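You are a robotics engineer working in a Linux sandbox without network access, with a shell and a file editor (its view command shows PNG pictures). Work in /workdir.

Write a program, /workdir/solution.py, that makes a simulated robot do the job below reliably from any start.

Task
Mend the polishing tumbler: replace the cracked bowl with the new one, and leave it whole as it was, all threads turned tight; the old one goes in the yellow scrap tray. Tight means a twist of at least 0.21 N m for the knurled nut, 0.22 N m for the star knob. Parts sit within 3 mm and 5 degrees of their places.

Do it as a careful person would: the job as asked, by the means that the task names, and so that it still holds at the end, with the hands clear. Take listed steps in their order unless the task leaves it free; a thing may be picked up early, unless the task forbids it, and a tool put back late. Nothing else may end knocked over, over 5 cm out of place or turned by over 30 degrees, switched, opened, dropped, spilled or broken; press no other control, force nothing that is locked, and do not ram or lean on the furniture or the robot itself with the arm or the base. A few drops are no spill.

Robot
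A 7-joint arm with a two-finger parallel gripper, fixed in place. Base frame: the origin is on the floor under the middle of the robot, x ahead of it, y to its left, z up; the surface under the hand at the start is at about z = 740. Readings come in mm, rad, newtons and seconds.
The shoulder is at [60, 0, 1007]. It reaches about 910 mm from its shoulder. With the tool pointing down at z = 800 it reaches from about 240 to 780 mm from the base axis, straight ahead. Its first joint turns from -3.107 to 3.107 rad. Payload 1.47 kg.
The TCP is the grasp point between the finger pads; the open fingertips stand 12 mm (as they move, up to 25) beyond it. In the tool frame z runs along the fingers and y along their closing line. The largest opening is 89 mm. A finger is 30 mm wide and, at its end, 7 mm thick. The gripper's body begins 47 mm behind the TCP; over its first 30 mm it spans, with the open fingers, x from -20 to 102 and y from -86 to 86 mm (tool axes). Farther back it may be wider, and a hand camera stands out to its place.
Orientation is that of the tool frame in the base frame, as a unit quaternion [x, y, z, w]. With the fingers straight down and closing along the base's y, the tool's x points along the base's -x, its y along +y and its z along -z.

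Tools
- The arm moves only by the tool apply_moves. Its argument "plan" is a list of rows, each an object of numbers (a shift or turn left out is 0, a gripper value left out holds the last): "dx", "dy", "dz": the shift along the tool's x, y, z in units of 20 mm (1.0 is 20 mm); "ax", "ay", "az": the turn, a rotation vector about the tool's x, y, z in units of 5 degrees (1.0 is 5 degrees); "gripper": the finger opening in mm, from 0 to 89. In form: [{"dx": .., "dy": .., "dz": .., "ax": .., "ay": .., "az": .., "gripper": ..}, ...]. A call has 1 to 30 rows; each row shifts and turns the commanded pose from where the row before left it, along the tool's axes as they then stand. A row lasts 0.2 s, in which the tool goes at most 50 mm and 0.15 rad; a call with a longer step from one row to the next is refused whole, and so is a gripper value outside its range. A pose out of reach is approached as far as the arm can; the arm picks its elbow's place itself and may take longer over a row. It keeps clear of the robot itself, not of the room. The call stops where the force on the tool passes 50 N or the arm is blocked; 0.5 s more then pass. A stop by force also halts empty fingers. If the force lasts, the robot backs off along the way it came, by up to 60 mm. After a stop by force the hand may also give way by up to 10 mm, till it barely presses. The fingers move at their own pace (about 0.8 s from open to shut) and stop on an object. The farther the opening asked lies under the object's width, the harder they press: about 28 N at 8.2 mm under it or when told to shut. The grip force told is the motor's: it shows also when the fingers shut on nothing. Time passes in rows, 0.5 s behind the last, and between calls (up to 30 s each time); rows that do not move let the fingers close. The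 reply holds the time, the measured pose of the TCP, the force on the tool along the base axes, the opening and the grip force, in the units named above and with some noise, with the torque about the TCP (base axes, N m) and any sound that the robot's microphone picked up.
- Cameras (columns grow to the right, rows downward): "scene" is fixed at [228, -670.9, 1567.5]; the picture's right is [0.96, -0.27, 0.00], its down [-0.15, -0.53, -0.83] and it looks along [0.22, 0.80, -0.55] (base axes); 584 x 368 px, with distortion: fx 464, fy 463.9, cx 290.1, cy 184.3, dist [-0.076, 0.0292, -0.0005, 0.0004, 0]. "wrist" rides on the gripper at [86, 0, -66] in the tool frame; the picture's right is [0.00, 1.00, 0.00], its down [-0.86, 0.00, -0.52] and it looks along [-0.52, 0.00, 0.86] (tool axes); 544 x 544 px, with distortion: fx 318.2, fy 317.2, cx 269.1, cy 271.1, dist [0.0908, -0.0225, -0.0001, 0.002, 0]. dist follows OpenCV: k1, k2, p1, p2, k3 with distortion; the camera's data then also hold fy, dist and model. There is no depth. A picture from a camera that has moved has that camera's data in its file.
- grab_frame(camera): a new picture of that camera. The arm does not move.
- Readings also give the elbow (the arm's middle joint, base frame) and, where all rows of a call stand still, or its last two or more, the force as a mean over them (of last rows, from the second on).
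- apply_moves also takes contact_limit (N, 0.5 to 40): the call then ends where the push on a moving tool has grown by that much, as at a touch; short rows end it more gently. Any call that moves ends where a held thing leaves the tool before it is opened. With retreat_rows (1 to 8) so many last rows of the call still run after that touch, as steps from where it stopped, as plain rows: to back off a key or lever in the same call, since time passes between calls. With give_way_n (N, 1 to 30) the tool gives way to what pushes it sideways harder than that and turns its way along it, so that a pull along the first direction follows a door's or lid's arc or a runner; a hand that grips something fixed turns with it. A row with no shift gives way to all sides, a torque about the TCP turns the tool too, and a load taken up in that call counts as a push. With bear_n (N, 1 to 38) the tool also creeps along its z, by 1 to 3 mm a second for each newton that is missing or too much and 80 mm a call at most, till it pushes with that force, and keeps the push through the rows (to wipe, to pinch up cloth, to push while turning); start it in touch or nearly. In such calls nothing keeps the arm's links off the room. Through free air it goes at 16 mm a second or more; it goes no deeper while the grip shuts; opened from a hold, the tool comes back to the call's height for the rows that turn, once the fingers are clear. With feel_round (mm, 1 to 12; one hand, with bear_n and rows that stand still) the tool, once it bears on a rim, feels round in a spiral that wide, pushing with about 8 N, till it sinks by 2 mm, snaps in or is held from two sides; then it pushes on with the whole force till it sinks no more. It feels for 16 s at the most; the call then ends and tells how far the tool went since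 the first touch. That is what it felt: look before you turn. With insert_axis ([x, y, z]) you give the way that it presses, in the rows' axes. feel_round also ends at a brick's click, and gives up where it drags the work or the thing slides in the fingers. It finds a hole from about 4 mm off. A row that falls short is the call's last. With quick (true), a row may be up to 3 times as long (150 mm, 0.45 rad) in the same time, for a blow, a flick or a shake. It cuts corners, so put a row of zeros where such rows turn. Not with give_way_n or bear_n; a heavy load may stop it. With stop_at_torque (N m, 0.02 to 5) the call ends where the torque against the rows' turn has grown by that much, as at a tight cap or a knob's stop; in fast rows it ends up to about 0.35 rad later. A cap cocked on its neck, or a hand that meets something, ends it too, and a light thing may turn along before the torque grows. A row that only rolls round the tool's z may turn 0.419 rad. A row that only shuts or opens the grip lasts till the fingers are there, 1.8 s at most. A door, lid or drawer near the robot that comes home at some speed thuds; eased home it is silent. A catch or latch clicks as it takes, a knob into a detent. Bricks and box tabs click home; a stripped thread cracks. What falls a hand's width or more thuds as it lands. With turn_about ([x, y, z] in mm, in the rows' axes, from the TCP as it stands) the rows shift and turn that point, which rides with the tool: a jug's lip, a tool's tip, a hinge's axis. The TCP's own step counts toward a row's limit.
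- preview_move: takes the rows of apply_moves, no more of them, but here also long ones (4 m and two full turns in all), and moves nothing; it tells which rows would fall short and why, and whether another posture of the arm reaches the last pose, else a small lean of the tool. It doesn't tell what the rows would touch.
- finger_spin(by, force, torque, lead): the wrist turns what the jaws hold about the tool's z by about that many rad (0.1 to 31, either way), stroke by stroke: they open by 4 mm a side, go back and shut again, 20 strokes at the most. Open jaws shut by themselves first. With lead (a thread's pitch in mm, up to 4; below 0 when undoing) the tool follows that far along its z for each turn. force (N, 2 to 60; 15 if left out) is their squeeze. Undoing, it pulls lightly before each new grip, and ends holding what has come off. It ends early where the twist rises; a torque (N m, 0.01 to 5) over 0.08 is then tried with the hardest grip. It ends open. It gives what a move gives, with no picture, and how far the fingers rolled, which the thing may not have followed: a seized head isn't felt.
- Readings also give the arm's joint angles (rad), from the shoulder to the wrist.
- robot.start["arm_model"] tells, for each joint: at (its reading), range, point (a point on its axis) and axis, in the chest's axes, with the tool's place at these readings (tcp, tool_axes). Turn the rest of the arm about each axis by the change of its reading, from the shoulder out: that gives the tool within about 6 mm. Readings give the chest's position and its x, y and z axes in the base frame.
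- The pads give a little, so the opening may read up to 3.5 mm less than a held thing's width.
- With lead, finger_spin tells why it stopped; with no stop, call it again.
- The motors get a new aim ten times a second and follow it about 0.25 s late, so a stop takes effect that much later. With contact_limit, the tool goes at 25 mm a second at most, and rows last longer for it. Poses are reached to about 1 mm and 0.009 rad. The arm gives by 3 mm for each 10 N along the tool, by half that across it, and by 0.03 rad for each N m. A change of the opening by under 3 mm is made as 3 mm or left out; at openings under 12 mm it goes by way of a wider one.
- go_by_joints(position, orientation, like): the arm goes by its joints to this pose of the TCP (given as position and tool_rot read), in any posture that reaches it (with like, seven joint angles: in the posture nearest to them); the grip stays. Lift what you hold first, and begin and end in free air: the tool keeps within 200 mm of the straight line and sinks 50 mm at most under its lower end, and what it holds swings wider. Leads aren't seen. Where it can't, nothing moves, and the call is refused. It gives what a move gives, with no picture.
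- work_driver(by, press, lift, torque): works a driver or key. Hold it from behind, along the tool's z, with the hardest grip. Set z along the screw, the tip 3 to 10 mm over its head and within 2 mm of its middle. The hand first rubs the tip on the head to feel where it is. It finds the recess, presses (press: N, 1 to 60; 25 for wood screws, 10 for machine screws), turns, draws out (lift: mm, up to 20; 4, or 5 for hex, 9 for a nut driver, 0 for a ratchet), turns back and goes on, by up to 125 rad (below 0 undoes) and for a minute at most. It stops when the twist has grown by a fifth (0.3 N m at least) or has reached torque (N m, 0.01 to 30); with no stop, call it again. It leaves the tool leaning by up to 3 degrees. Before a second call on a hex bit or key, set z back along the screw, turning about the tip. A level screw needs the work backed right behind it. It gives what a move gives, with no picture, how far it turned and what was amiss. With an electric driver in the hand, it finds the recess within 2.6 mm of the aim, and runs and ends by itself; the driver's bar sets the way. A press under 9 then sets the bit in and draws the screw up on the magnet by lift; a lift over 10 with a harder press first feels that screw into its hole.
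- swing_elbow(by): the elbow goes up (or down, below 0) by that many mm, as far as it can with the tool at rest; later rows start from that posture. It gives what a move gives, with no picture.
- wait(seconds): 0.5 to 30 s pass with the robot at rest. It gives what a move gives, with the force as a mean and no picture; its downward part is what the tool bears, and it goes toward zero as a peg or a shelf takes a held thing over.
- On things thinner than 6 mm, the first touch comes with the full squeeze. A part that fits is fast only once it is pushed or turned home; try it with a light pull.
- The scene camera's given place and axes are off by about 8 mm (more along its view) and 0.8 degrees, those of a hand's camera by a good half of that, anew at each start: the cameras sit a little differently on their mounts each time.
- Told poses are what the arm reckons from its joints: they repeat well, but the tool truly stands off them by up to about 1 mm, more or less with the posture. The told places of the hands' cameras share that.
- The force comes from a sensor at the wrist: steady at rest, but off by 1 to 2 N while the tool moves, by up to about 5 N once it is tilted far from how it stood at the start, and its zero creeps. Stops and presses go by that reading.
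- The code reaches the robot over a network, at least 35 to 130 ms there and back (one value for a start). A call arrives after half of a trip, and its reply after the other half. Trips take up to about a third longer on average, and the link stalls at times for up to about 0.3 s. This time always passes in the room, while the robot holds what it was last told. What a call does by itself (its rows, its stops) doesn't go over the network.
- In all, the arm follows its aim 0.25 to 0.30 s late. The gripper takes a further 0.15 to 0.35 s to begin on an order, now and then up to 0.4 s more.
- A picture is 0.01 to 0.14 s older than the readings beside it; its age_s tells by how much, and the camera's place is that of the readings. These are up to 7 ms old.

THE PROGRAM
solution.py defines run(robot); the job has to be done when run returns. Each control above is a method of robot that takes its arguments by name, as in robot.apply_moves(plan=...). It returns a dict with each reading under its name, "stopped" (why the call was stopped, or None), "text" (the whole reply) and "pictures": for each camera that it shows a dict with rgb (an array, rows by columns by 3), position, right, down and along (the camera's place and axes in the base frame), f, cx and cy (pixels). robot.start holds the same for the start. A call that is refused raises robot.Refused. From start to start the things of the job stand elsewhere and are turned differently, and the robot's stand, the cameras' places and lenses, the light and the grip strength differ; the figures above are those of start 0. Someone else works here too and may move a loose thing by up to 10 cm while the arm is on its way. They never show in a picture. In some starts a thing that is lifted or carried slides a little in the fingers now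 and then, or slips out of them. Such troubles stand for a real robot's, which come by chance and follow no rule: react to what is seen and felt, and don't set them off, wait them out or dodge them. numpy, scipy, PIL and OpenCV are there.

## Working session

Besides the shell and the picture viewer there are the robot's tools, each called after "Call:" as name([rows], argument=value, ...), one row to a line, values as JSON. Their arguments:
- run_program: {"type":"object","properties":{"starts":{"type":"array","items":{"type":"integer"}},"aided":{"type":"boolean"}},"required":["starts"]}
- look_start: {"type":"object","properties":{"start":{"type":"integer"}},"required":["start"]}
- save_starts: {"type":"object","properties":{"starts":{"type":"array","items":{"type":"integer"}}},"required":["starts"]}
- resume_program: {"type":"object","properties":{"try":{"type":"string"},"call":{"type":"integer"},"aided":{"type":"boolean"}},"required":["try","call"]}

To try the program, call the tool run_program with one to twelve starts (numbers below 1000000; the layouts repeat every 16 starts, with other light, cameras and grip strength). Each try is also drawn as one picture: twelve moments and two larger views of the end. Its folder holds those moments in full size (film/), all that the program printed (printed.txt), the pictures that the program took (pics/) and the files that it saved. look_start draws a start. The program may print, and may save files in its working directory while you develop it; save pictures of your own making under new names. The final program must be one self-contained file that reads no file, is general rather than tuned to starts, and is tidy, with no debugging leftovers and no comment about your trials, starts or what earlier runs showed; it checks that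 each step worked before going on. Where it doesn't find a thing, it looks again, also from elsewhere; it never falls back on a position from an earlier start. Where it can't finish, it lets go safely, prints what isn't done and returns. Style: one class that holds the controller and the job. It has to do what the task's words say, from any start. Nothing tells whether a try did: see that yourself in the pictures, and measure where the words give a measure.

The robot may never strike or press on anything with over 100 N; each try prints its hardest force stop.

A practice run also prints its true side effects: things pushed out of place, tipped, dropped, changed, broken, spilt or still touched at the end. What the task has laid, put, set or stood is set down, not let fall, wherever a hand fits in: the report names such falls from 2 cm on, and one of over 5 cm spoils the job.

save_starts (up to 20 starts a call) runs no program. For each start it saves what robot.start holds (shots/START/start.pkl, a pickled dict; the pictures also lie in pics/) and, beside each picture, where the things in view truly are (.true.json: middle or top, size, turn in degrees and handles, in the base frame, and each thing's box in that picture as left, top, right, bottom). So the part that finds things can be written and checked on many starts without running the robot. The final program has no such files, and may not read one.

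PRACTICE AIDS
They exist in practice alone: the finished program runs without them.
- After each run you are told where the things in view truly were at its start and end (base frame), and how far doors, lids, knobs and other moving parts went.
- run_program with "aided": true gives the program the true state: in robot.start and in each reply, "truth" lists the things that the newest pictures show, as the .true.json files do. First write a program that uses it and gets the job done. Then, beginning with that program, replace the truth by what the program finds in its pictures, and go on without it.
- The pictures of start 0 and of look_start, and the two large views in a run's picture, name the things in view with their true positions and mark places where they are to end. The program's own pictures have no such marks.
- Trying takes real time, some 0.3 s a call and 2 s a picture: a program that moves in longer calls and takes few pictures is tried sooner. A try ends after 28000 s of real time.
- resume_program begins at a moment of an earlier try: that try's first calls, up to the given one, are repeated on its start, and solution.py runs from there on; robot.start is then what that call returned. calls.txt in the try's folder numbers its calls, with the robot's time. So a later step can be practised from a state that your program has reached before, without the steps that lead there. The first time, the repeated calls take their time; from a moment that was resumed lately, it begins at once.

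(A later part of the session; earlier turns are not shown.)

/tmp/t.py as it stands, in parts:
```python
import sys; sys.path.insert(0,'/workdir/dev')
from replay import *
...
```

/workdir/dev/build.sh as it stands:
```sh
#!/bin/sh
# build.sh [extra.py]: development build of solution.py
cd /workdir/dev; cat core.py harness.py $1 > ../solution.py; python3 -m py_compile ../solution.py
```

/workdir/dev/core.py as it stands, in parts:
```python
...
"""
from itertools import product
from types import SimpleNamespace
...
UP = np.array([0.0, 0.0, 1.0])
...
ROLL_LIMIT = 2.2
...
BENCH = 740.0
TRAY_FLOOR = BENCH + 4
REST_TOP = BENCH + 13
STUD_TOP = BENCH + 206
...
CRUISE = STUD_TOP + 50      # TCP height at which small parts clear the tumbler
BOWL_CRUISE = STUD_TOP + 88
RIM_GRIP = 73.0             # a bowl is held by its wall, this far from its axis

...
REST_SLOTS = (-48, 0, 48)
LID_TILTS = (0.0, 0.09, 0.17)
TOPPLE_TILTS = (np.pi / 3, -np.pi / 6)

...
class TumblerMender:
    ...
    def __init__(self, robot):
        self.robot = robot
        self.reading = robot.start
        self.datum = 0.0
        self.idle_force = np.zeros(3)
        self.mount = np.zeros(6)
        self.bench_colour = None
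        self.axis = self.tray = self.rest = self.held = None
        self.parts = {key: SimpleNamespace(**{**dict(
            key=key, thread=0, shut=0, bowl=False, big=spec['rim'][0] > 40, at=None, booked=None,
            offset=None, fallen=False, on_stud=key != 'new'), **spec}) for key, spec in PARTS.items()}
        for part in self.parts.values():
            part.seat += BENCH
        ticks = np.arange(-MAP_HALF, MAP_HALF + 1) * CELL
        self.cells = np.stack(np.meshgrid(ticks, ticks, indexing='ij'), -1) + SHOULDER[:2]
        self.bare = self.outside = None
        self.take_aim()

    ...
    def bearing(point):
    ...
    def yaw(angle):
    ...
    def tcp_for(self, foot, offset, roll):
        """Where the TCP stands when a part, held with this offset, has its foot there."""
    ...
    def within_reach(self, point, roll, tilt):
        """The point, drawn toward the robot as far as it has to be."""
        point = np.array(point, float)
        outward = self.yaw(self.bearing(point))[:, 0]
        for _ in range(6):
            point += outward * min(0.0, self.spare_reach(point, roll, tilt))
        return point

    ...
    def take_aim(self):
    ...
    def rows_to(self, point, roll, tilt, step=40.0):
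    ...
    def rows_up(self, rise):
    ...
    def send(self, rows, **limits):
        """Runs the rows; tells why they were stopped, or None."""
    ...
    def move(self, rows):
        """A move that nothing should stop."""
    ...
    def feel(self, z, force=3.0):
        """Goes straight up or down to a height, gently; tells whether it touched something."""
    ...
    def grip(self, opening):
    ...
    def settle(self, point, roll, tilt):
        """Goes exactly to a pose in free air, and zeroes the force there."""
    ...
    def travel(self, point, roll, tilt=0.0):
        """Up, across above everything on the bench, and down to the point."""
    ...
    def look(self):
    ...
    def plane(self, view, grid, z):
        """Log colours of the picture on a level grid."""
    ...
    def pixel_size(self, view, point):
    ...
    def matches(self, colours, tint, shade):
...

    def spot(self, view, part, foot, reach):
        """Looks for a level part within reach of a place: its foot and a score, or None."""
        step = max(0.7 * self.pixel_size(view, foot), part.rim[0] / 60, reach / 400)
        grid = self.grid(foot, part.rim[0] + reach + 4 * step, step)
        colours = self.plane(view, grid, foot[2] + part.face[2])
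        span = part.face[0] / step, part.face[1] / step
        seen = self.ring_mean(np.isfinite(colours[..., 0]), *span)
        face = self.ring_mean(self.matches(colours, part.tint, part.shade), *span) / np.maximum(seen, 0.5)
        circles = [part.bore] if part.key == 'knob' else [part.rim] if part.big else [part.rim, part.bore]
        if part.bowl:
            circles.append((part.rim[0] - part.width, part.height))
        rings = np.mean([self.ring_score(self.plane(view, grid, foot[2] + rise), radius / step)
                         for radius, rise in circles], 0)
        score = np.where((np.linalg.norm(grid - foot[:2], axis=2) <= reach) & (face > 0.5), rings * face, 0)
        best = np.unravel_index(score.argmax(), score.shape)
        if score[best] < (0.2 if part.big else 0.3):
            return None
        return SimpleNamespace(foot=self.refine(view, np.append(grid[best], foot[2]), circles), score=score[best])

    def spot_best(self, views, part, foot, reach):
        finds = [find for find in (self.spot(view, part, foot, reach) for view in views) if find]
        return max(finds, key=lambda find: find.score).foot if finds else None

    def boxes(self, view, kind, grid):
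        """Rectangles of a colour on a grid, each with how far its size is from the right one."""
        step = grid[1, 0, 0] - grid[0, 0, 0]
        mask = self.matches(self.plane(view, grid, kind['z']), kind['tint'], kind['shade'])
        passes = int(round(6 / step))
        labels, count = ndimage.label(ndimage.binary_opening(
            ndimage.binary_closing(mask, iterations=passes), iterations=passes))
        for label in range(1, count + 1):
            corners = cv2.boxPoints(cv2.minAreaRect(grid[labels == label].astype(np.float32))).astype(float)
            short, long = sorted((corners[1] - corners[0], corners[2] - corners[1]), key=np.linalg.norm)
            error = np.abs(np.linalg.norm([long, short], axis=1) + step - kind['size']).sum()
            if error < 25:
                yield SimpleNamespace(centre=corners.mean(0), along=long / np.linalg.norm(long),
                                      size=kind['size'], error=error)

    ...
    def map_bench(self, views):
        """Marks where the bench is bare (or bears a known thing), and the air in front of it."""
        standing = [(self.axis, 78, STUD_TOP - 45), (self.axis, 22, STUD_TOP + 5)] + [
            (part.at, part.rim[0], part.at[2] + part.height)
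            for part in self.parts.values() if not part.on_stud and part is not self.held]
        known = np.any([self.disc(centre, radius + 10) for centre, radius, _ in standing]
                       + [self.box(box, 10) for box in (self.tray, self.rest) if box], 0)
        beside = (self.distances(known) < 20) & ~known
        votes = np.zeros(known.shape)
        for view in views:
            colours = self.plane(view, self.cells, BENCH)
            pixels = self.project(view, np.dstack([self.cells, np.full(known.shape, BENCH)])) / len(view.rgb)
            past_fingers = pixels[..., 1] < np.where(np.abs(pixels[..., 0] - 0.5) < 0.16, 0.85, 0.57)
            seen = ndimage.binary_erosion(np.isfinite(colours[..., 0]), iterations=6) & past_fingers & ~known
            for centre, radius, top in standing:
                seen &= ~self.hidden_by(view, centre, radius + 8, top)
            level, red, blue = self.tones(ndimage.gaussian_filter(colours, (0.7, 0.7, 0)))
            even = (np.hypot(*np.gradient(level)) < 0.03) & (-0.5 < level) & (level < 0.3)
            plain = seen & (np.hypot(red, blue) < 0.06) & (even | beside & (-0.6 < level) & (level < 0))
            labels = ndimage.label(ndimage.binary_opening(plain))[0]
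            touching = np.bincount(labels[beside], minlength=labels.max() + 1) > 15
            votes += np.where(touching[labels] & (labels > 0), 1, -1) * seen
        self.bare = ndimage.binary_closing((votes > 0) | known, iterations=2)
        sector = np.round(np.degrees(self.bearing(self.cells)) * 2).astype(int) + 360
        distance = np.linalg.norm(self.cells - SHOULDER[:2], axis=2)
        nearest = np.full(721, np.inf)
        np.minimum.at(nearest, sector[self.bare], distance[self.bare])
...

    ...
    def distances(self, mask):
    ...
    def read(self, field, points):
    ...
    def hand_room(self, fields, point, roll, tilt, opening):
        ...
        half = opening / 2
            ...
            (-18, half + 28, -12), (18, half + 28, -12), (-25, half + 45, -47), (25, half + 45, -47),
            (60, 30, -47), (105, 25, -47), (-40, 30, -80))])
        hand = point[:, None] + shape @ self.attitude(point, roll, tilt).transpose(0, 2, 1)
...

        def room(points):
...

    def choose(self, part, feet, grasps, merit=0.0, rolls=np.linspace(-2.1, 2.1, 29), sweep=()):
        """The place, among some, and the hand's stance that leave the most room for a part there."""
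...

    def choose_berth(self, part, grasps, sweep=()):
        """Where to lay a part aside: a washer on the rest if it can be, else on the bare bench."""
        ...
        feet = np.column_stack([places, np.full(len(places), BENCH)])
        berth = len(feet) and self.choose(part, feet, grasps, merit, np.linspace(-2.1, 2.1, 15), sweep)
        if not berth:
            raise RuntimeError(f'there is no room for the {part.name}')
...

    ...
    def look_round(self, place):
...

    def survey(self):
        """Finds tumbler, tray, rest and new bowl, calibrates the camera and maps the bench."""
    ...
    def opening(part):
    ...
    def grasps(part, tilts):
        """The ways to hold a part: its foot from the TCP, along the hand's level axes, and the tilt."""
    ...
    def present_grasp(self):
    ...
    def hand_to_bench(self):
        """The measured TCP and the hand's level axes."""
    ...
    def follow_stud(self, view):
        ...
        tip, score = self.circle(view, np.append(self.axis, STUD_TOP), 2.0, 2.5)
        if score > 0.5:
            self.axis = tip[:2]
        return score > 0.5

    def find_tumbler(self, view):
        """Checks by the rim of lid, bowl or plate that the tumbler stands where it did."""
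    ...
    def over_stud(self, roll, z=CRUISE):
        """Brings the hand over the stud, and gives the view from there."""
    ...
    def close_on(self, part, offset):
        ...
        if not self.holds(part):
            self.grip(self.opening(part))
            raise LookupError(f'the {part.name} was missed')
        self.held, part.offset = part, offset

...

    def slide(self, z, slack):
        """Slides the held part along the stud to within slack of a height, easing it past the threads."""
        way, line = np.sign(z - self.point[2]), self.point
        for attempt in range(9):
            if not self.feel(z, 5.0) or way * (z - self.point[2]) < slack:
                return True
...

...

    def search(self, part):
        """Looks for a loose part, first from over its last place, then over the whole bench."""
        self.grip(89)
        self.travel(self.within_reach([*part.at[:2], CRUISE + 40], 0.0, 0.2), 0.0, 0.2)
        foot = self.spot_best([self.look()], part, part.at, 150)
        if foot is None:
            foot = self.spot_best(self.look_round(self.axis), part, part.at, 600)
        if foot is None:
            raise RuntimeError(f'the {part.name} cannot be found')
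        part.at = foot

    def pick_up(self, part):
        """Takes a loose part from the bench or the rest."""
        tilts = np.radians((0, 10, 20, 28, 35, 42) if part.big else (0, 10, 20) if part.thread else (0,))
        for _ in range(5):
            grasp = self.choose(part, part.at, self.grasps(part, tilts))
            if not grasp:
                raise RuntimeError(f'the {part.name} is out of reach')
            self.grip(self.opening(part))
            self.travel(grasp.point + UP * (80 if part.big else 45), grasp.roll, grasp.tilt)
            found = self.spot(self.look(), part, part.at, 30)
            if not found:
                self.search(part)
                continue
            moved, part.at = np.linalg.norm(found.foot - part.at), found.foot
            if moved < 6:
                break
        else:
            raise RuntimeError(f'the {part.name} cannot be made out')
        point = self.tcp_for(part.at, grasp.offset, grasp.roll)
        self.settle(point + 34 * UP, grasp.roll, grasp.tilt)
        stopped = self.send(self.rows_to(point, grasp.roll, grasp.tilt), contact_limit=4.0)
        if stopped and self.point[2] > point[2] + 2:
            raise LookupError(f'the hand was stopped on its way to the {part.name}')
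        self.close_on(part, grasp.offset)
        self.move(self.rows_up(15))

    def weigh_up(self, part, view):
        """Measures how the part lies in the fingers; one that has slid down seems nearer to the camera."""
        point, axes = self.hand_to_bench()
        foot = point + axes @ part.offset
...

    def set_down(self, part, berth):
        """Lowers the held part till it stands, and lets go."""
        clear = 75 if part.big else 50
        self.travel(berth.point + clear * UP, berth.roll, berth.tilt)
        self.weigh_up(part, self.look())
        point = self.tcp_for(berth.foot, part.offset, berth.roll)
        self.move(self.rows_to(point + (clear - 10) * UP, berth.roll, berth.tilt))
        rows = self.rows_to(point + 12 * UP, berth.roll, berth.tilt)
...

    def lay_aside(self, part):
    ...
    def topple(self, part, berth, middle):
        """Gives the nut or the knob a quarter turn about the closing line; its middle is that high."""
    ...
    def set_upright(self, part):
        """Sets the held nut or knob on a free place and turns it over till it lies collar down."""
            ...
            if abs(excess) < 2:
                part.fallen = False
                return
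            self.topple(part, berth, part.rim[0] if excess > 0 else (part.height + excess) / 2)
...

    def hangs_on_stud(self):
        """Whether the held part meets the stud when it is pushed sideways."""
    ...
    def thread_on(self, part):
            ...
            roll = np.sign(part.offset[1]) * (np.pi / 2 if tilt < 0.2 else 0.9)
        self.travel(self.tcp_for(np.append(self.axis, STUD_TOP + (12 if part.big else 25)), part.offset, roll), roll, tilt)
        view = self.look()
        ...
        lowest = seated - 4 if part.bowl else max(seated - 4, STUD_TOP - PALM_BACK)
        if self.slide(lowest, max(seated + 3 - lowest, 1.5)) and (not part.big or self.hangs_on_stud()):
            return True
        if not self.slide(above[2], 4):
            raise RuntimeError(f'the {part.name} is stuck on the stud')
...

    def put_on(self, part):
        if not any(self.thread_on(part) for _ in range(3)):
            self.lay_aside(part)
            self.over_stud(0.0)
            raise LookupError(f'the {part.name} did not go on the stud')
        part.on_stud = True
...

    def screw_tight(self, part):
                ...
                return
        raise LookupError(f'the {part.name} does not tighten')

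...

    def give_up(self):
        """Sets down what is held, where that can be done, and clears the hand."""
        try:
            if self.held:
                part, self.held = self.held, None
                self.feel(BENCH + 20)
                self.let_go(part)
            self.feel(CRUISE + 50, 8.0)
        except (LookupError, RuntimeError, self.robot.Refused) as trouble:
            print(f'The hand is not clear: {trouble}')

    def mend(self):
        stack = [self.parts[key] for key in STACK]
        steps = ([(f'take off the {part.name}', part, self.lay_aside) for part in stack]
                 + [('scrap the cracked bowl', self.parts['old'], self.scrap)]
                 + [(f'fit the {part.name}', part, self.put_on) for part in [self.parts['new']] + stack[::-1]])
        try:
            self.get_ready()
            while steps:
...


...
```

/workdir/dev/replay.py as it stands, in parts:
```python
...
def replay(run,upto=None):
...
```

View /tmp/a.png

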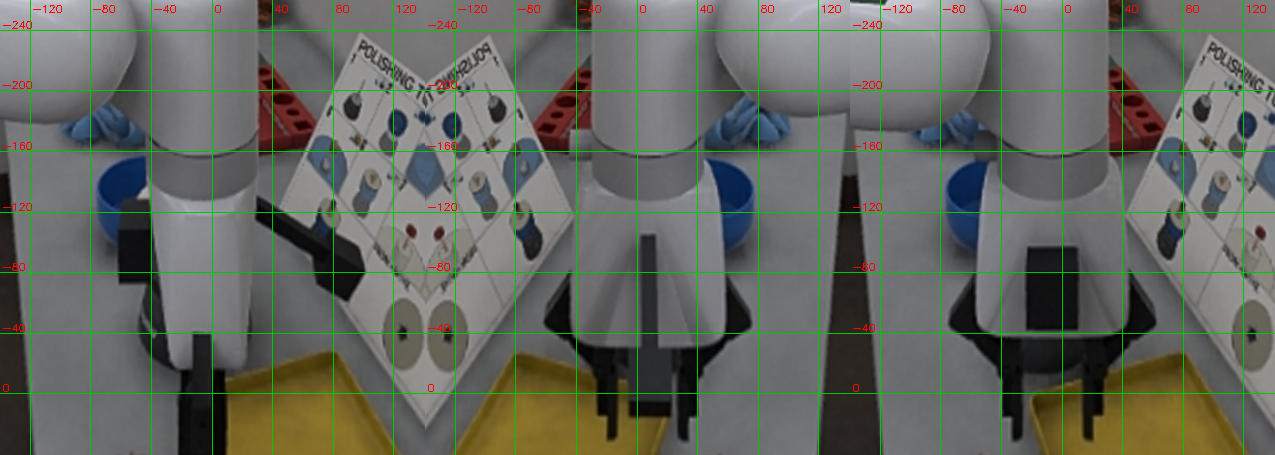

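```bash
cd /workdir/dev; cat > /tmp/p3.py <<'EOF'
s=open('core.py').read()
def sub(a,b,n=1):
    global s
    assert s.count(a)==n,(s.count(a),a)
    s=s.replace(a,b)
def between(a,b,new):
    global s
    i=s.index(a); j=s.index(b,i); s=s[:i]+new+s[j:]
sub("(60, 30, -47), (105, 25, -47), (-40, 30, -80))])","(60, 30, -47), (105, 25, -47), (-40, 45, -80), (-58, 20, -75), (-58, 20, -130))])")
sub('''        berth = len(feet) and self.choose(part, feet, grasps, merit, np.linspace(-2.1, 2.1, 15), sweep)
''','''        rolls = np.linspace(-1.5, 1.5, 11) if sweep else np.linspace(-2.1, 2.1, 15)
        berth = len(feet) and self.choose(part, feet, grasps, merit, rolls, sweep)
''')
sub("offset=None, fallen=False, on_stud=key != 'new')","offset=None, fallen=False, heading=None, on_stud=key != 'new')")

# vision
sub('''    def spot(self, view, part, foot, reach):''','''    def possible(self, part, places, centre, reach):
        """Which places are within reach of a centre, near the bare bench and not another part's."""
        free = np.linalg.norm(places - centre[:2], axis=-1) <= reach
        if self.bare is not None:
            free &= self.read(self.distances(self.bare), places) < 40
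        for other in self.parts.values():
            if other is not part and not other.on_stud and other.at is not None:
                free &= np.linalg.norm(places - other.at[:2], axis=-1) > other.rim[0]
        return free

    def spot(self, view, part, foot, reach):''')
sub("score = np.where((np.linalg.norm(grid - foot[:2], axis=2) <= reach) & (face > 0.5), rings * face, 0)",
    "score = np.where(self.possible(part, grid, foot, reach) & (face > 0.5), rings * face, 0)")
sub('''    def boxes(self, view, kind, grid):''','''    def patch(self, view, part, foot, reach):
        """Looks for a patch of a part's colour and size; a long one shows it on its side, with a heading."""
        grid = self.grid(foot, reach + 2 * part.rim[0], max(0.7 * self.pixel_size(view, foot), reach / 400))
        mask = self.matches(self.plane(view, grid, foot[2] + part.height), part.tint, part.shade)
        labels, count = ndimage.label(ndimage.binary_opening(ndimage.binary_closing(mask, iterations=2), iterations=2))
        best, least = None, 0.25
        for label in range(1, count + 1):
            points = grid[labels == label]
            spread, ways = np.linalg.eigh(np.cov(points.T))
            short, long = np.sqrt(14 * spread)
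            error = abs(long / (2 * part.rim[0]) - 1)
            if error < least and short > 0.7 * part.height and self.possible(part, points.mean(0), foot, reach):
                heading = np.arctan2(ways[1, 0], ways[0, 0]) if short < 0.78 * long else None
                best, least = SimpleNamespace(foot=np.append(points.mean(0), foot[2]), heading=heading), error
        return best

    def find_loose(self, views, part, foot, reach):
        """The foot of a part that lies level or, if it is the nut or the knob, in any way."""
        found = self.spot_best(views, part, foot, reach)
        if found is None and part.thread:
            patches = (self.patch(view, part, foot, reach) for view in views)
            found = next((patch.foot for patch in patches if patch), None)
        return found

    def boxes(self, view, kind, grid):''')
sub('''        self.bare = ndimage.binary_closing((votes > 0) | known, iterations=2)
''','''        bare = ndimage.binary_closing((votes > 0) | known, iterations=2)
        self.bare = bare if self.bare is None else self.bare | bare
''')
sub('''    def survey(self):''','''    def look_down(self, place):
        """The view from straight above a place, with the hand empty."""
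        point = np.append(place[:2] - 63 * self.yaw(self.bearing(place))[:2, 0], CRUISE + 20)
        self.travel(self.within_reach(point, 0.0, 0.3), 0.0, 0.3)
        self.grip(89)
        return self.look()

    def survey(self):''')
sub('''        if score > 0.5:
            self.axis = tip[:2]
        return score > 0.5
''','''        if score > 0.5 and not self.parts['knob'].on_stud:
            self.axis = tip[:2]
''')
sub('''    def slide(self, z, slack):
        """Slides the held part along the stud to within slack of a height, easing it past the threads."""
''','''    def slide(self, z, slack, spare=0.0):
        """Slides the held part along the stud to within slack of a height, easing it past the threads.

        A stop that stays after three tries may lie farther off by spare.
        """
''')
sub("way * (z - self.point[2]) < slack:","way * (z - self.point[2]) < slack + spare * (attempt > 2):")
sub('''        self.grip(self.opening(part))
        roll = np.pi / 2 if part.bowl''','''        self.grip(self.opening(part))
        part.at = np.append(self.axis, BENCH)
        roll = np.pi / 2 if part.bowl''')
between("    def search(self, part):","    def weigh_up(",'''    def search(self, part):
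        """Finds a lost part: on the stud, on the lid, near its last place or anywhere on the bench."""
        lid, last = self.parts['lid'], np.append(part.at[:2], BENCH)
        self.grip(self.opening(part))
        view = self.look_down(self.axis)
        self.find_tumbler(view)
        part.on_stud = bool(self.spot(view, part, np.append(self.axis, part.seat), 5))
        if part.on_stud:
            return
        foot = self.find_loose([view], part, np.append(self.axis, lid.seat + lid.face[2]), 65) if lid.on_stud else None
        if foot is None:
            foot = self.find_loose([self.look_down(last)], part, last, 150)
        if foot is None:
            foot = self.find_loose(self.look_round(self.axis), part, last, 600)
        if foot is None:
            raise LookupError(f'the {part.name} cannot be found')
        for box, floor in ((self.tray, TRAY_FLOOR), (self.rest, REST_TOP)):
            if box and foot[2] == BENCH and self.read(self.box(box), foot):
                foot[2] = floor
        view = self.look_down(foot)
        patch = self.patch(view, part, foot, 25) if part.thread else None
        part.at, part.heading = (patch.foot, patch.heading) if patch else (foot, None)
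        part.fallen = bool(part.thread)
        self.map_bench([view])

    def hover_over(self, part):
        """Brings the open hand over a loose part, where it is seen again; gives the grasp."""
        tilts = np.radians((0, 10, 20, 28, 35, 42) if part.big else (0, 10, 20) if part.thread else (0,))
        rolls = np.linspace(-2.1, 2.1, 29)
        if part.heading is not None:
            rolls = self.bearing(part.at) - part.heading + np.pi * np.arange(-2, 3)
        self.grip(self.opening(part))
        for _ in range(3):
            grasp = self.choose(part, part.at, self.grasps(part, tilts), rolls[np.abs(rolls) < ROLL_LIMIT])
            if not grasp:
                raise RuntimeError(f'the {part.name} is out of reach')
            self.travel(grasp.point + HOVER * UP, grasp.roll, grasp.tilt)
            if part.heading is not None:
                return grasp
            found = self.spot(self.look(), part, part.at, 30)
            if not found:
                break
            moved, part.at = np.linalg.norm(found.foot - part.at), found.foot
            if moved < 6:
                return grasp
        raise LookupError(f'the {part.name} is not where it was')

    def pick_up(self, part):
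        """Takes a part that lies loose."""
        grasp = self.hover_over(part)
        point = self.tcp_for(part.at, grasp.offset, grasp.roll)
        self.settle(point + (HOVER - 10) * UP, grasp.roll, grasp.tilt)
        stopped = self.send(self.rows_to(point, grasp.roll, grasp.tilt), contact_limit=4.0)
        if stopped and self.point[2] > point[2] + 2:
            raise LookupError(f'the hand was stopped on its way to the {part.name}')
        self.close_on(part, grasp.offset)
        self.move(self.rows_up(15))

''')
sub("def choose(self, part, feet, grasps, merit=0.0, rolls=np.linspace(-2.1, 2.1, 29), sweep=()):",
    "def choose(self, part, feet, grasps, rolls=np.linspace(-2.1, 2.1, 29), merit=0.0, sweep=()):")
sub("self.choose(part, feet, grasps, merit, rolls, sweep)","self.choose(part, feet, grasps, rolls, merit, sweep)")
sub('''        clear = 75 if part.big else 50
        self.travel(berth.point + clear * UP, berth.roll, berth.tilt)
''','''        self.travel(berth.point + HOVER * UP, berth.roll, berth.tilt)
''')
sub("self.move(self.rows_to(point + (clear - 10) * UP, berth.roll, berth.tilt))","self.move(self.rows_to(point + (HOVER - 10) * UP, berth.roll, berth.tilt))")
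sub('''RIM_GRIP = 73.0 ''','''HOVER = 80.0                # over a place on the bench; below this the hand feels its way
RIM_GRIP = 73.0 ''')
sub("                part.fallen = False\n","                part.fallen, part.heading = False, None\n")
sub("STUD_TOP + (12 if part.big else 25)","STUD_TOP + (12 if part.big else 40)")
sub('''        if self.slide(lowest, max(seated + 3 - lowest, 1.5)) and (not part.big or self.hangs_on_stud()):
            return True
''','''        slack = max(seated + 3 - lowest, 1.5)
        if self.slide(lowest, slack, 7):
            if self.point[2] < lowest + slack and not part.big or self.hangs_on_stud():
                return True
''')
sub('''    def put_on(self, part):
''','''    def put_on(self, part):
        if part.fallen:
            self.set_upright(part)
            self.pick_up(part)
''')
sub('''            self.lay_aside(part)
            self.over_stud(0.0)
''','''            self.lay_aside(part)
''')
sub('''        raise LookupError(f'the {part.name} does not tighten')''','''        part.fallen = True
        raise LookupError(f'the {part.name} does not tighten')''')
sub('''        for _ in range(6):
            try:
                if part.on_stud:''','''        for attempt in range(7):
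            try:
                if attempt or part.fallen:
                    self.search(part)
                if part.on_stud:''')
between("    def give_up(self):","    def mend(",'''    def give_up(self):
        """Lays aside what is held, or else lowers it till it stands, and clears the hand."""
        self.take_aim()
        point, axes = self.hand_to_bench()
        if self.held:
            foot = point + axes @ self.held.offset
            if foot[2] > STUD_TOP or np.linalg.norm(foot[:2] - self.axis) > 15:
                with suppress(LookupError, RuntimeError, self.robot.Refused):
                    self.lay_aside(self.held)
        with suppress(self.robot.Refused):
            self.take_aim()
            if self.held:
                self.held = None
                self.feel(BENCH + 20)
            self.grip(min(self.reading['finger_gap'] + 14, 89))
            self.feel(max(self.point[2], CRUISE + 50), 8.0)

''')
sub("from itertools import product","from contextlib import suppress\nfrom itertools import product")
open('core.py','w').write(s)
EOF
python3 /tmp/p3.py; cat > /tmp/t2.py <<'EOF'
import sys; sys.path.insert(0,'/workdir/dev')
from replay import *
m,f,lines,g=replay('016_start0',48); UP=g['UP']
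print(m.bare is not None)
for k,ats,calls in (('knob',(366,222),(129,150,171,192)),('nut',(354,282),(232,253,274,295))):
    p=m.parts[k]
    for q,c0 in enumerate(calls):
        for c in (c0,c0+2,c0+4):
            v=view(m,f,c); foot=np.array([*ats,740.])
            t=[t for t in f.calls[c-1][2].get('truth') or [] if k in t['name']]
            s=m.spot(v,p,foot,30); pa=m.patch(v,p,foot,30)
            print(k,q,c,'spot',s and (np.round(s.foot[:2],1),round(s.score,2)),'patch',pa and (np.round(pa.foot[:2],1),pa.heading and round(np.degrees(pa.heading)%180)),'true',t and (t[0]['centre'],t[0]['tilt']), 'hand',round(np.degrees(m.bearing(foot)+1.8)%180))
EOF
python3 /tmp/t2.py; python3 /tmp/t.py | cut -c1-100
```

```text
Stopped: a move was stopped: the arm fell short. Not done: take off the star knob, take off the fibre washer, take off the lid, take off the knurled nut, take off the steel washer, take off the rubber cushion, scrap the cracked bowl, fit the new bowl, fit the rubber cushion, fit the steel washer, fit the knurled nut, fit the lid, fit the fibre washer, fit the star knob.
True
knob 0 129 spot (array([366.2, 221.8]), np.float32(0.98)) patch None true ([366.0, 223.0, 750.0], 0) hand 139
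knob 0 131 spot (array([365.8, 222. ]), np.float32(0.98)) patch (array([366.9, 221.8]), None) true ([366.0, 223.0, 750.0], 0) hand 139
knob 0 133 spot (array([364.9, 221.6]), np.float32(0.98)) patch (array([366.8, 220.8]), None) true ([366.0, 223.0, 750.0], 0) hand 139
knob 1 150 spot (array([354.3, 223.2]), np.float32(0.65)) patch None true ([364.0, 216.0, 758.0], 90) hand 139
knob 1 152 spot (array([372.5, 215.3]), np.float32(0.39)) patch (array([363.3, 216.3]), 138) true ([364.0, 216.0, 758.0], 90) hand 139
knob 1 154 spot (array([370.9, 215.7]), np.float32(0.5)) patch (array([363.2, 216.2]), 138) true ([364.0, 216.0, 758.0], 90) hand 139
knob 2 171 spot (array([368.4, 219.3]), np.float32(0.92)) patch (array([362.2, 224.7]), None) true ([369.0, 220.0, 750.0], 180) hand 139
knob 2 173 spot (array([368.1, 219.3]), np.float32(0.86)) patch (array([370.1, 219.6]), None) true ([369.0, 220.0, 750.0], 180) hand 139
knob 2 175 spot (array([367.9, 218.9]), np.float32(0.97)) patch (array([370.2, 218.2]), None) true ([369.0, 220.0, 750.0], 180) hand 139
knob 3 192 spot (array([357.5, 227.6]), np.float32(0.52)) patch None true ([367.0, 221.0, 758.0], 90) hand 139
knob 3 194 spot (array([368. , 222.7]), np.float32(0.37)) patch (array([369.1, 219.3]), 142) true ([367.0, 221.0, 758.0], 90) hand 139
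knob 3 196 spot (array([363.3, 229.6]), np.float32(0.36)) patch (array([369. , 219.1]), 142) true ([367.0, 221.0, 758.0], 90) hand 139
nut 0 232 spot (array([353.8, 283.7]), np.float32(0.89)) patch (array([351.2, 285. ]), None) true ([355.0, 284.0, 748.0], 0) hand 147
nut 0 234 spot (array([353.7, 283.3]), np.float32(0.88)) patch (array([353.7, 283.4]), None) true ([355.0, 284.0, 748.0], 0) hand 147
nut 0 236 spot (array([353.2, 283. ]), np.float32(0.94)) patch (array([353.4, 283. ]), None) true ([355.0, 284.0, 748.0], 0) hand 147
nut 1 253 spot (array([346.2, 286.7]), np.float32(0.34)) patch (array([351. , 283.6]), None) true ([353.0, 283.0, 754.0], 90) hand 147
nut 1 255 spot (array([352.2, 282.1]), np.float32(0.32)) patch (array([352.3, 282.7]), 147) true ([353.0, 283.0, 754.0], 90) hand 147
nut 1 257 spot (array([350.9, 282.3]), np.float32(0.35)) patch (array([350.9, 282.8]), 146) true ([353.0, 283.0, 754.0], 90) hand 147
nut 2 274 spot (array([355.8, 280.7]), np.float32(0.6)) patch (array([351. , 283.4]), None) true [] hand 147
nut 2 276 spot (array([356. , 281.2]), np.float32(0.86)) patch (array([356.4, 280.8]), None) true [] hand 147
nut 2 278 spot (array([356.2, 279.8]), np.float32(0.94)) patch (array([356.5, 279.9]), None) true [] hand 147
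nut 3 295 spot (array([350.5, 278.7]), np.float32(0.31)) patch (array([352.9, 276.7]), None) true ([352.0, 279.0, 754.0], 90) hand 147
nut 3 297 spot None patch (array([351.7, 277.5]), 149) true ([352.0, 279.0, 754.0], 90) hand 147
nut 3 299 spot (array([353. , 275.5]), np.float32(0.33)) patch (array([350.7, 277.6]), 147) true ([352.0, 279.0, 754.0], 90) hand 147
013_start2 [354. 402. 740.] -1.5 24.2 r 498
013_start5 there is no room for the star knob
013_start6 [318. 294. 740.] 0.9 41.9 r 391
013_start9 [306. 522. 740.] 1.2 32.9 r 577
Stopped: a move was stopped: the arm fell short. Not done: take off the star knob, take off the fibr
014_start16 [390. 234. 740.] -1.5 41.6 r 405
Stopped: a move was stopped: the arm fell short. Not done: take off the star knob, take off the fibr
014_start17 [390. 198. 740.] 1.2 11.2 r 385
Stopped: a move was stopped: the arm fell short. Not done: take off the star knob, take off the fibr
014_start18 [354. 402. 740.] -1.5 23.8 r 498
Stopped: a move was stopped: the arm fell short. Not done: take off the star knob, take off the fibr
014_start19 [666.  90. 740.] -1.5 41.1 r 613
Stopped: a move was stopped: the arm fell short. Not done: take off the star knob, take off the fibr
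014_start20 [738.  54. 740.] -1.5 41.3 r 680
Stopped: a move was stopped: the arm fell short. Not done: take off the star knob, take off the fibr
014_start21 there is no room for the star knob
Stopped: a move was stopped: the arm fell short. Not done: take off the star knob, take off the fibr
014_start23 [318. 318. 740.] -1.5 39.2 r 409
Stopped: a move was stopped: the arm fell short. Not done: take off the star knob, take off the fibr
014_start24 [714.  42. 740.] -1.5 37.8 r 655
Stopped: a move was stopped: the arm fell short. Not done: take off the star knob, take off the fibr
014_start26 [354. 606. 740.] 1.5 35.4 r 674
Stopped: a move was stopped: the arm fell short. Not done: take off the star knob, take off the fibr
014_start27 [678. 282. 740.] -1.5 53.6 r 679
Stopped: a move was stopped: the arm fell short. Not done: take off the star knob, take off the fibr
014_start29 [618. 198. 740.] -1.2 43.9 r 592
Stopped: a move was stopped: the arm fell short. Not done: take off the star knob, take off the fibr
014_start30 [654. 150. 740.] -1.5 36.5 r 613
```

```bash
cd /workdir/dev; cat > /tmp/p4.py <<'EOF'
s=open('core.py').read()
def sub(a,b,n=1):
    global s
    assert s.count(a)==n,(s.count(a),a)
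    s=s.replace(a,b)
def between(a,b,new):
    global s
    i=s.index(a); j=s.index(b,i); s=s[:i]+new+s[j:]
between("    def spot_best(","    def boxes(",'''    def patch(self, view, part, foot, reach):
        """Looks for a patch of a part's colour and size; a long one is the part on its side, with a heading."""
        grid = self.grid(foot, reach + 2 * part.rim[0], max(0.7 * self.pixel_size(view, foot), reach / 400))
        mask = self.matches(self.plane(view, grid, foot[2] + part.height), part.tint, part.shade)
        labels, count = ndimage.label(ndimage.binary_opening(ndimage.binary_closing(mask, iterations=2), iterations=2))
        finds = []
        for label in range(1, count + 1):
            points = grid[labels == label]
            spread, ways = np.linalg.eigh(np.cov(points.T))
            short, long = np.sqrt(14 * spread)
            error = abs(long / (2 * part.rim[0]) - 1)
            if error < 0.25 and short > 0.7 * part.height and self.possible(part, points.mean(0), foot, reach):
                heading = np.arctan2(ways[1, 0], ways[0, 0]) if short < 0.78 * long else None
                finds.append(SimpleNamespace(foot=np.append(points.mean(0), foot[2]), score=0.7 - error, heading=heading))
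        return max(finds, key=lambda find: find.score, default=None)

    def spot_best(self, views, part, foot, reach, any_lie=False):
        """The foot of a part, from the view that shows it best, or None."""
        finders = (self.spot, self.patch) if any_lie and part.thread else (self.spot,)
        finds = list(filter(None, (finder(view, part, foot, reach) for finder, view in product(finders, views))))
        return max(finds, key=lambda find: find.score).foot if finds else None

''')
sub('''        foot = self.find_loose([view], part, np.append(self.axis, lid.seat + lid.face[2]), 65) if lid.on_stud else None
        if foot is None:
            foot = self.find_loose([self.look_down(last)], part, last, 150)
        if foot is None:
            foot = self.find_loose(self.look_round(self.axis), part, last, 600)
''','''        on_lid = np.append(self.axis, lid.seat + lid.face[2])
        foot = self.spot_best([view], part, on_lid, 65, any_lie=True) if lid.on_stud else None
        if foot is None:
            foot = self.spot_best([self.look_down(last)], part, last, 150, any_lie=True)
        if foot is None:
            foot = self.spot_best(self.look_round(self.axis), part, last, 600, any_lie=True)
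''')
open('core.py','w').write(s)
EOF
python3 /tmp/p4.py; cat > /tmp/t.py <<'EOF'
import sys,io,contextlib; sys.path.insert(0,'/workdir/dev')
from replay import *
for run in sorted(glob.glob('/workdir/runs/014_start*')+glob.glob('/workdir/runs/013_start[2569]')):
    run=run.split('/')[-1]
    with contextlib.redirect_stdout(io.StringIO()): m,f,lines,g=replay(run,48)
    if m.bare is None: print(run,'no map',lines[-1]); continue
    lid=m.parts['lid']; lid.booked=m.choose_berth(lid,m.grasps(lid,g['LID_TILTS'])).foot
    out=[]
    for k in g['STACK']:
        p=m.parts[k]; b=m.choose_berth(p,m.grasps(p,g['LID_TILTS'] if k=='lid' else [0.0])); p.at=b.foot; p.on_stud=False; p.booked=None; out.append(f'{k}{b.score:.0f}')
    o=m.parts['old']; o.on_stud=False; o.at=np.append(m.tray.centre,744); b=m.choose(o,o.at,m.grasps(o,[0.0])[:1]); out.append(f'old{b.score:.0f}')
    o=m.parts['new']; b=m.choose(o,o.at,m.grasps(o,np.radians((0, 10, 20, 28, 35, 42)))); out.append(f'new{b.score:.0f}/{b.tilt:.2f}')
    for k in ('new','cushion','steel'): m.parts[k].on_stud=True
    for k in ('nut','knob'):
      p=m.parts[k]
      try: b=m.choose_berth(p,m.grasps(p,[0.0]),g['TOPPLE_TILTS']); out.append(f'| {k} {b.foot[:2]} {b.roll:.1f} {b.score:.0f}')
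      except RuntimeError as e: out.append(f'| {k} NONE')
      for k in ('nut','lid','fibre'): m.parts[k].on_stud=True
    print(run,*out)
EOF
python3 /tmp/t.py
```

```text
013_start2 knob61 fibre23 lid35 nut58 steel22 cushion17 old23 new22/0.00 | nut [354. 414.] -0.9 40 | knob [702. 210.] -1.5 38
013_start5 knob56 fibre23 lid40 nut46 steel23 cushion22 old23 new6/0.35 | nut [354. 426.] -1.5 34 | knob [342. 354.] 0.9 10
013_start6 knob61 fibre23 lid58 nut60 steel23 cushion22 old23 new23/0.00 | nut [414. 570.] 1.5 59 | knob [354. 474.] 0.0 62
013_start9 knob55 fibre23 lid61 nut53 steel23 cushion22 old23 new23/0.00 | nut [402. 582.] 1.5 59 | knob [366. 486.] 0.0 62
014_start16 knob59 fibre23 lid44 nut59 steel23 cushion22 old23 new23/0.00 | nut [438. 558.] 1.5 59 | knob [402. 462.] 0.3 61
014_start17 knob60 fibre23 lid61 nut60 steel23 cushion22 old23 new23/0.00 | nut [438. 510.] 1.2 58 | knob [474. 390.] 0.0 61
014_start18 knob61 fibre23 lid32 nut59 steel22 cushion17 old23 new21/0.00 | nut [354. 426.] -0.9 36 | knob [702. 210.] -1.5 38
014_start19 knob61 fibre23 lid61 nut60 steel22 cushion21 old23 new23/0.00 | nut [306. 522.] 0.6 57 | knob [510. 450.] -1.2 60
014_start20 knob61 fibre23 lid57 nut60 steel23 cushion14 old23 new23/0.00 | nut [474. 498.] 1.2 60 | knob [450. 498.] 1.2 60
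014_start21 knob56 fibre23 lid38 nut52 steel23 cushion22 old23 new7/0.35 | nut [354. 426.] -1.5 39 | knob [342. 414.] 1.2 18
014_start23 knob62 fibre23 lid35 nut55 steel23 cushion22 old23 new23/0.00 | nut [342. 582.] 1.2 60 | knob [330. 582.] 1.2 58
014_start24 knob60 fibre23 lid61 nut59 steel21 cushion16 old23 new23/0.00 | nut [414. 474.] 0.6 61 | knob [402. 474.] 0.6 61
014_start26 knob58 fibre23 lid51 nut57 steel22 cushion17 old23 new7/0.35 | nut [702. 222.] -1.5 48 | knob [702. 222.] -1.5 42
014_start27 knob58 fibre23 lid59 nut57 steel22 cushion18 old23 new0/0.49 | nut [678. 282.] -1.5 44 | knob [678. 282.] -1.5 54
014_start29 knob60 fibre22 lid61 nut58 steel22 cushion11 old23 new21/0.00 | nut [606. 210.] -1.5 54 | knob [510. 474.] -1.2 57
014_start30 knob62 fibre23 lid60 nut61 steel23 cushion22 old23 new22/0.00 | nut [594. 378.] -1.2 42 | knob [342. 582.] 1.2 60
```

```bash
cd /workdir/dev; sed -i "s/^EXTRA_TRACE = .*/EXTRA_TRACE = ('slide', 'touch_top', 'hangs_on_stud', 'search', 'patch', 'topple', 'set_upright')/" harness.py; cat > x_rec.py <<'EOF'

def job(m):
    seen=set()
    take,pick,lay=m.take_off,m.pick_up,m.lay_aside
    def once(tag):
        new=tag not in seen; seen.add(tag); return new
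    def take_off(p):
        if once(('t',p.key)):
            p.at=np.append(m.axis,BENCH); raise LookupError('test '+p.key)
        take(p)
    def pick_up(p):
        if once(('p',p.key)):
            if p.thread:
                pick(p)
                b=m.choose_berth(p,m.present_grasp(),TOPPLE_TILTS); m.set_down(p,b)
                m.topple(p,b,6.5)
                if p.key=='nut': m.topple(p,b,p.rim[0])
            p.at=p.at+[40,-30,0]
            raise LookupError('test '+p.key)
        pick(p)
    def lay_aside(p):
        if p.key=='fibre' and once('lid'):
            foot=np.append(m.axis+55*m.yaw(m.bearing(m.axis)+2.0)[:2,0],900.)
            b=m.choose(p,foot,m.present_grasp()); print('lid berth',b and b.roll,m.set_down(p,b))
            raise LookupError('test fibre on lid')
        lay(p)
    m.take_off,m.pick_up,m.lay_aside=take_off,pick_up,lay_aside
    m.mend()
EOF
./build.sh x_rec.py
```

```text
(no output)
```

Call:
run_program(starts=[0,5], aided=true)

```text
start 0: the program ran to its end; ended at 980 s after 554 calls; force stops 0; side effects: none; picture: runs/018_start0/film.png
truly, at the start (base frame, mm): tumbler base middle [509.0, 336.0, 843.0], turned -91.0 degrees; new bowl middle [489.0, 541.0, 775.0], turned -52.0 degrees; tumbler lid middle [509.0, 336.0, 907.0], turned -91.0 degrees; red fibre washer middle [509.0, 336.0, 928.0], turned -91.0 degrees; star knob middle [509.0, 336.0, 941.0], turned -91.0 degrees; cracked bowl middle [509.0, 336.0, 860.0], turned -91.0 degrees; yellow scrap tray top [560.0, 126.0, 744.0], turned 92.0 degrees; ribbed washer rest middle [388.0, 110.0, 746.0], turned -90.0 degrees
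truly, at the end (base frame, mm): tumbler base middle [509.0, 336.0, 843.0], turned -91.0 degrees; new bowl middle [509.0, 335.0, 860.0], turned -150.0 degrees; tumbler lid middle [506.0, 339.0, 917.0], turned -4.0 degrees; red fibre washer middle [509.0, 336.0, 937.0], turned -88.0 degrees; star knob middle [392.0, 426.0, 759.0], turned -38.0 degrees; cracked bowl middle [561.0, 126.0, 779.0], turned -32.0 degrees; yellow scrap tray top [560.0, 126.0, 744.0], turned 92.0 degrees; ribbed washer rest middle [388.0, 110.0, 746.0], turned -90.0 degrees; yellow scrap tray middle [560.0, 126.0, 752.0], turned -88.0 degrees; tumbler leaflet middle [799.0, 307.0, 873.0], turned -86.0 degrees
test knob; looking for it again
test fibre; looking for it again
lid berth 1.1999999999999997 True
test fibre on lid; looking for it again
test fibre; looking for it again
test lid; looking for it again
test nut; looking for it again
test steel; looking for it again
test cushion; looking for it again
test old; looking for it again
test new; looking for it again
test cushion; looking for it again
test steel; looking for it again
test nut; looking for it again
the knurled nut was not felt; looking for it again
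test lid; looking for it again
test knob; looking for it again
the star knob could not be set down; looking for it again
the star knob slipped from the fingers; looking for it again
the hand was stopped on its way to the star knob; looking for it again
Stopped: the star knob is out of reach. Not done: fit the star knob.
t 980.1 calls 554

start 5: the program ran to its end; ended at 659 s after 345 calls; force stops 0; side effects: none; picture: runs/018_start5/film.png
truly, at the start (base frame, mm): tumbler base middle [467.0, 520.0, 843.0], turned -106.0 degrees; new bowl middle [451.0, 723.0, 775.0], turned -78.0 degrees; tumbler lid middle [467.0, 520.0, 907.0], turned -106.0 degrees; red fibre washer middle [467.0, 520.0, 928.0], turned -106.0 degrees; star knob middle [467.0, 520.0, 941.0], turned -106.0 degrees; cracked bowl middle [467.0, 520.0, 860.0], turned -106.0 degrees; yellow scrap tray top [552.0, 305.0, 744.0], turned 88.0 degrees
truly, at the end (base frame, mm): tumbler base middle [467.0, 520.0, 843.0], turned -106.0 degrees; new bowl middle [468.0, 520.0, 860.0], turned -73.0 degrees; rubber cushion middle [467.0, 520.0, 875.0], turned -132.0 degrees; thick steel washer middle [467.0, 520.0, 881.0], turned -113.0 degrees; tumbler lid middle [750.0, 252.0, 758.0], turned -138.0 degrees; red fibre washer middle [389.0, 308.0, 756.0], turned -115.0 degrees; knurled nut middle [389.0, 388.0, 755.0], turned -28.0 degrees; star knob middle [605.0, 462.0, 750.0], turned 123.0 degrees; cracked bowl middle [556.0, 304.0, 779.0], turned -44.0 degrees; yellow scrap tray top [552.0, 305.0, 744.0], turned 88.0 degrees; ribbed washer rest middle [389.0, 309.0, 746.0], turned -90.0 degrees; yellow scrap tray middle [552.0, 305.0, 752.0], turned -92.0 degrees
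test knob; looking for it again
test fibre; looking for it again
lid berth 1.1999999999999997 True
test fibre on lid; looking for it again
test fibre; looking for it again
test lid; looking for it again
test nut; looking for it again
test steel; looking for it again
test cushion; looking for it again
test old; looking for it again
test new; looking for it again
test cushion; looking for it again
test steel; looking for it again
test nut; looking for it again
Stopped: the knurled nut is out of reach. Not done: fit the knurled nut, fit the lid, fit the fibre washer, fit the star knob.
t 658.7 calls 345
```

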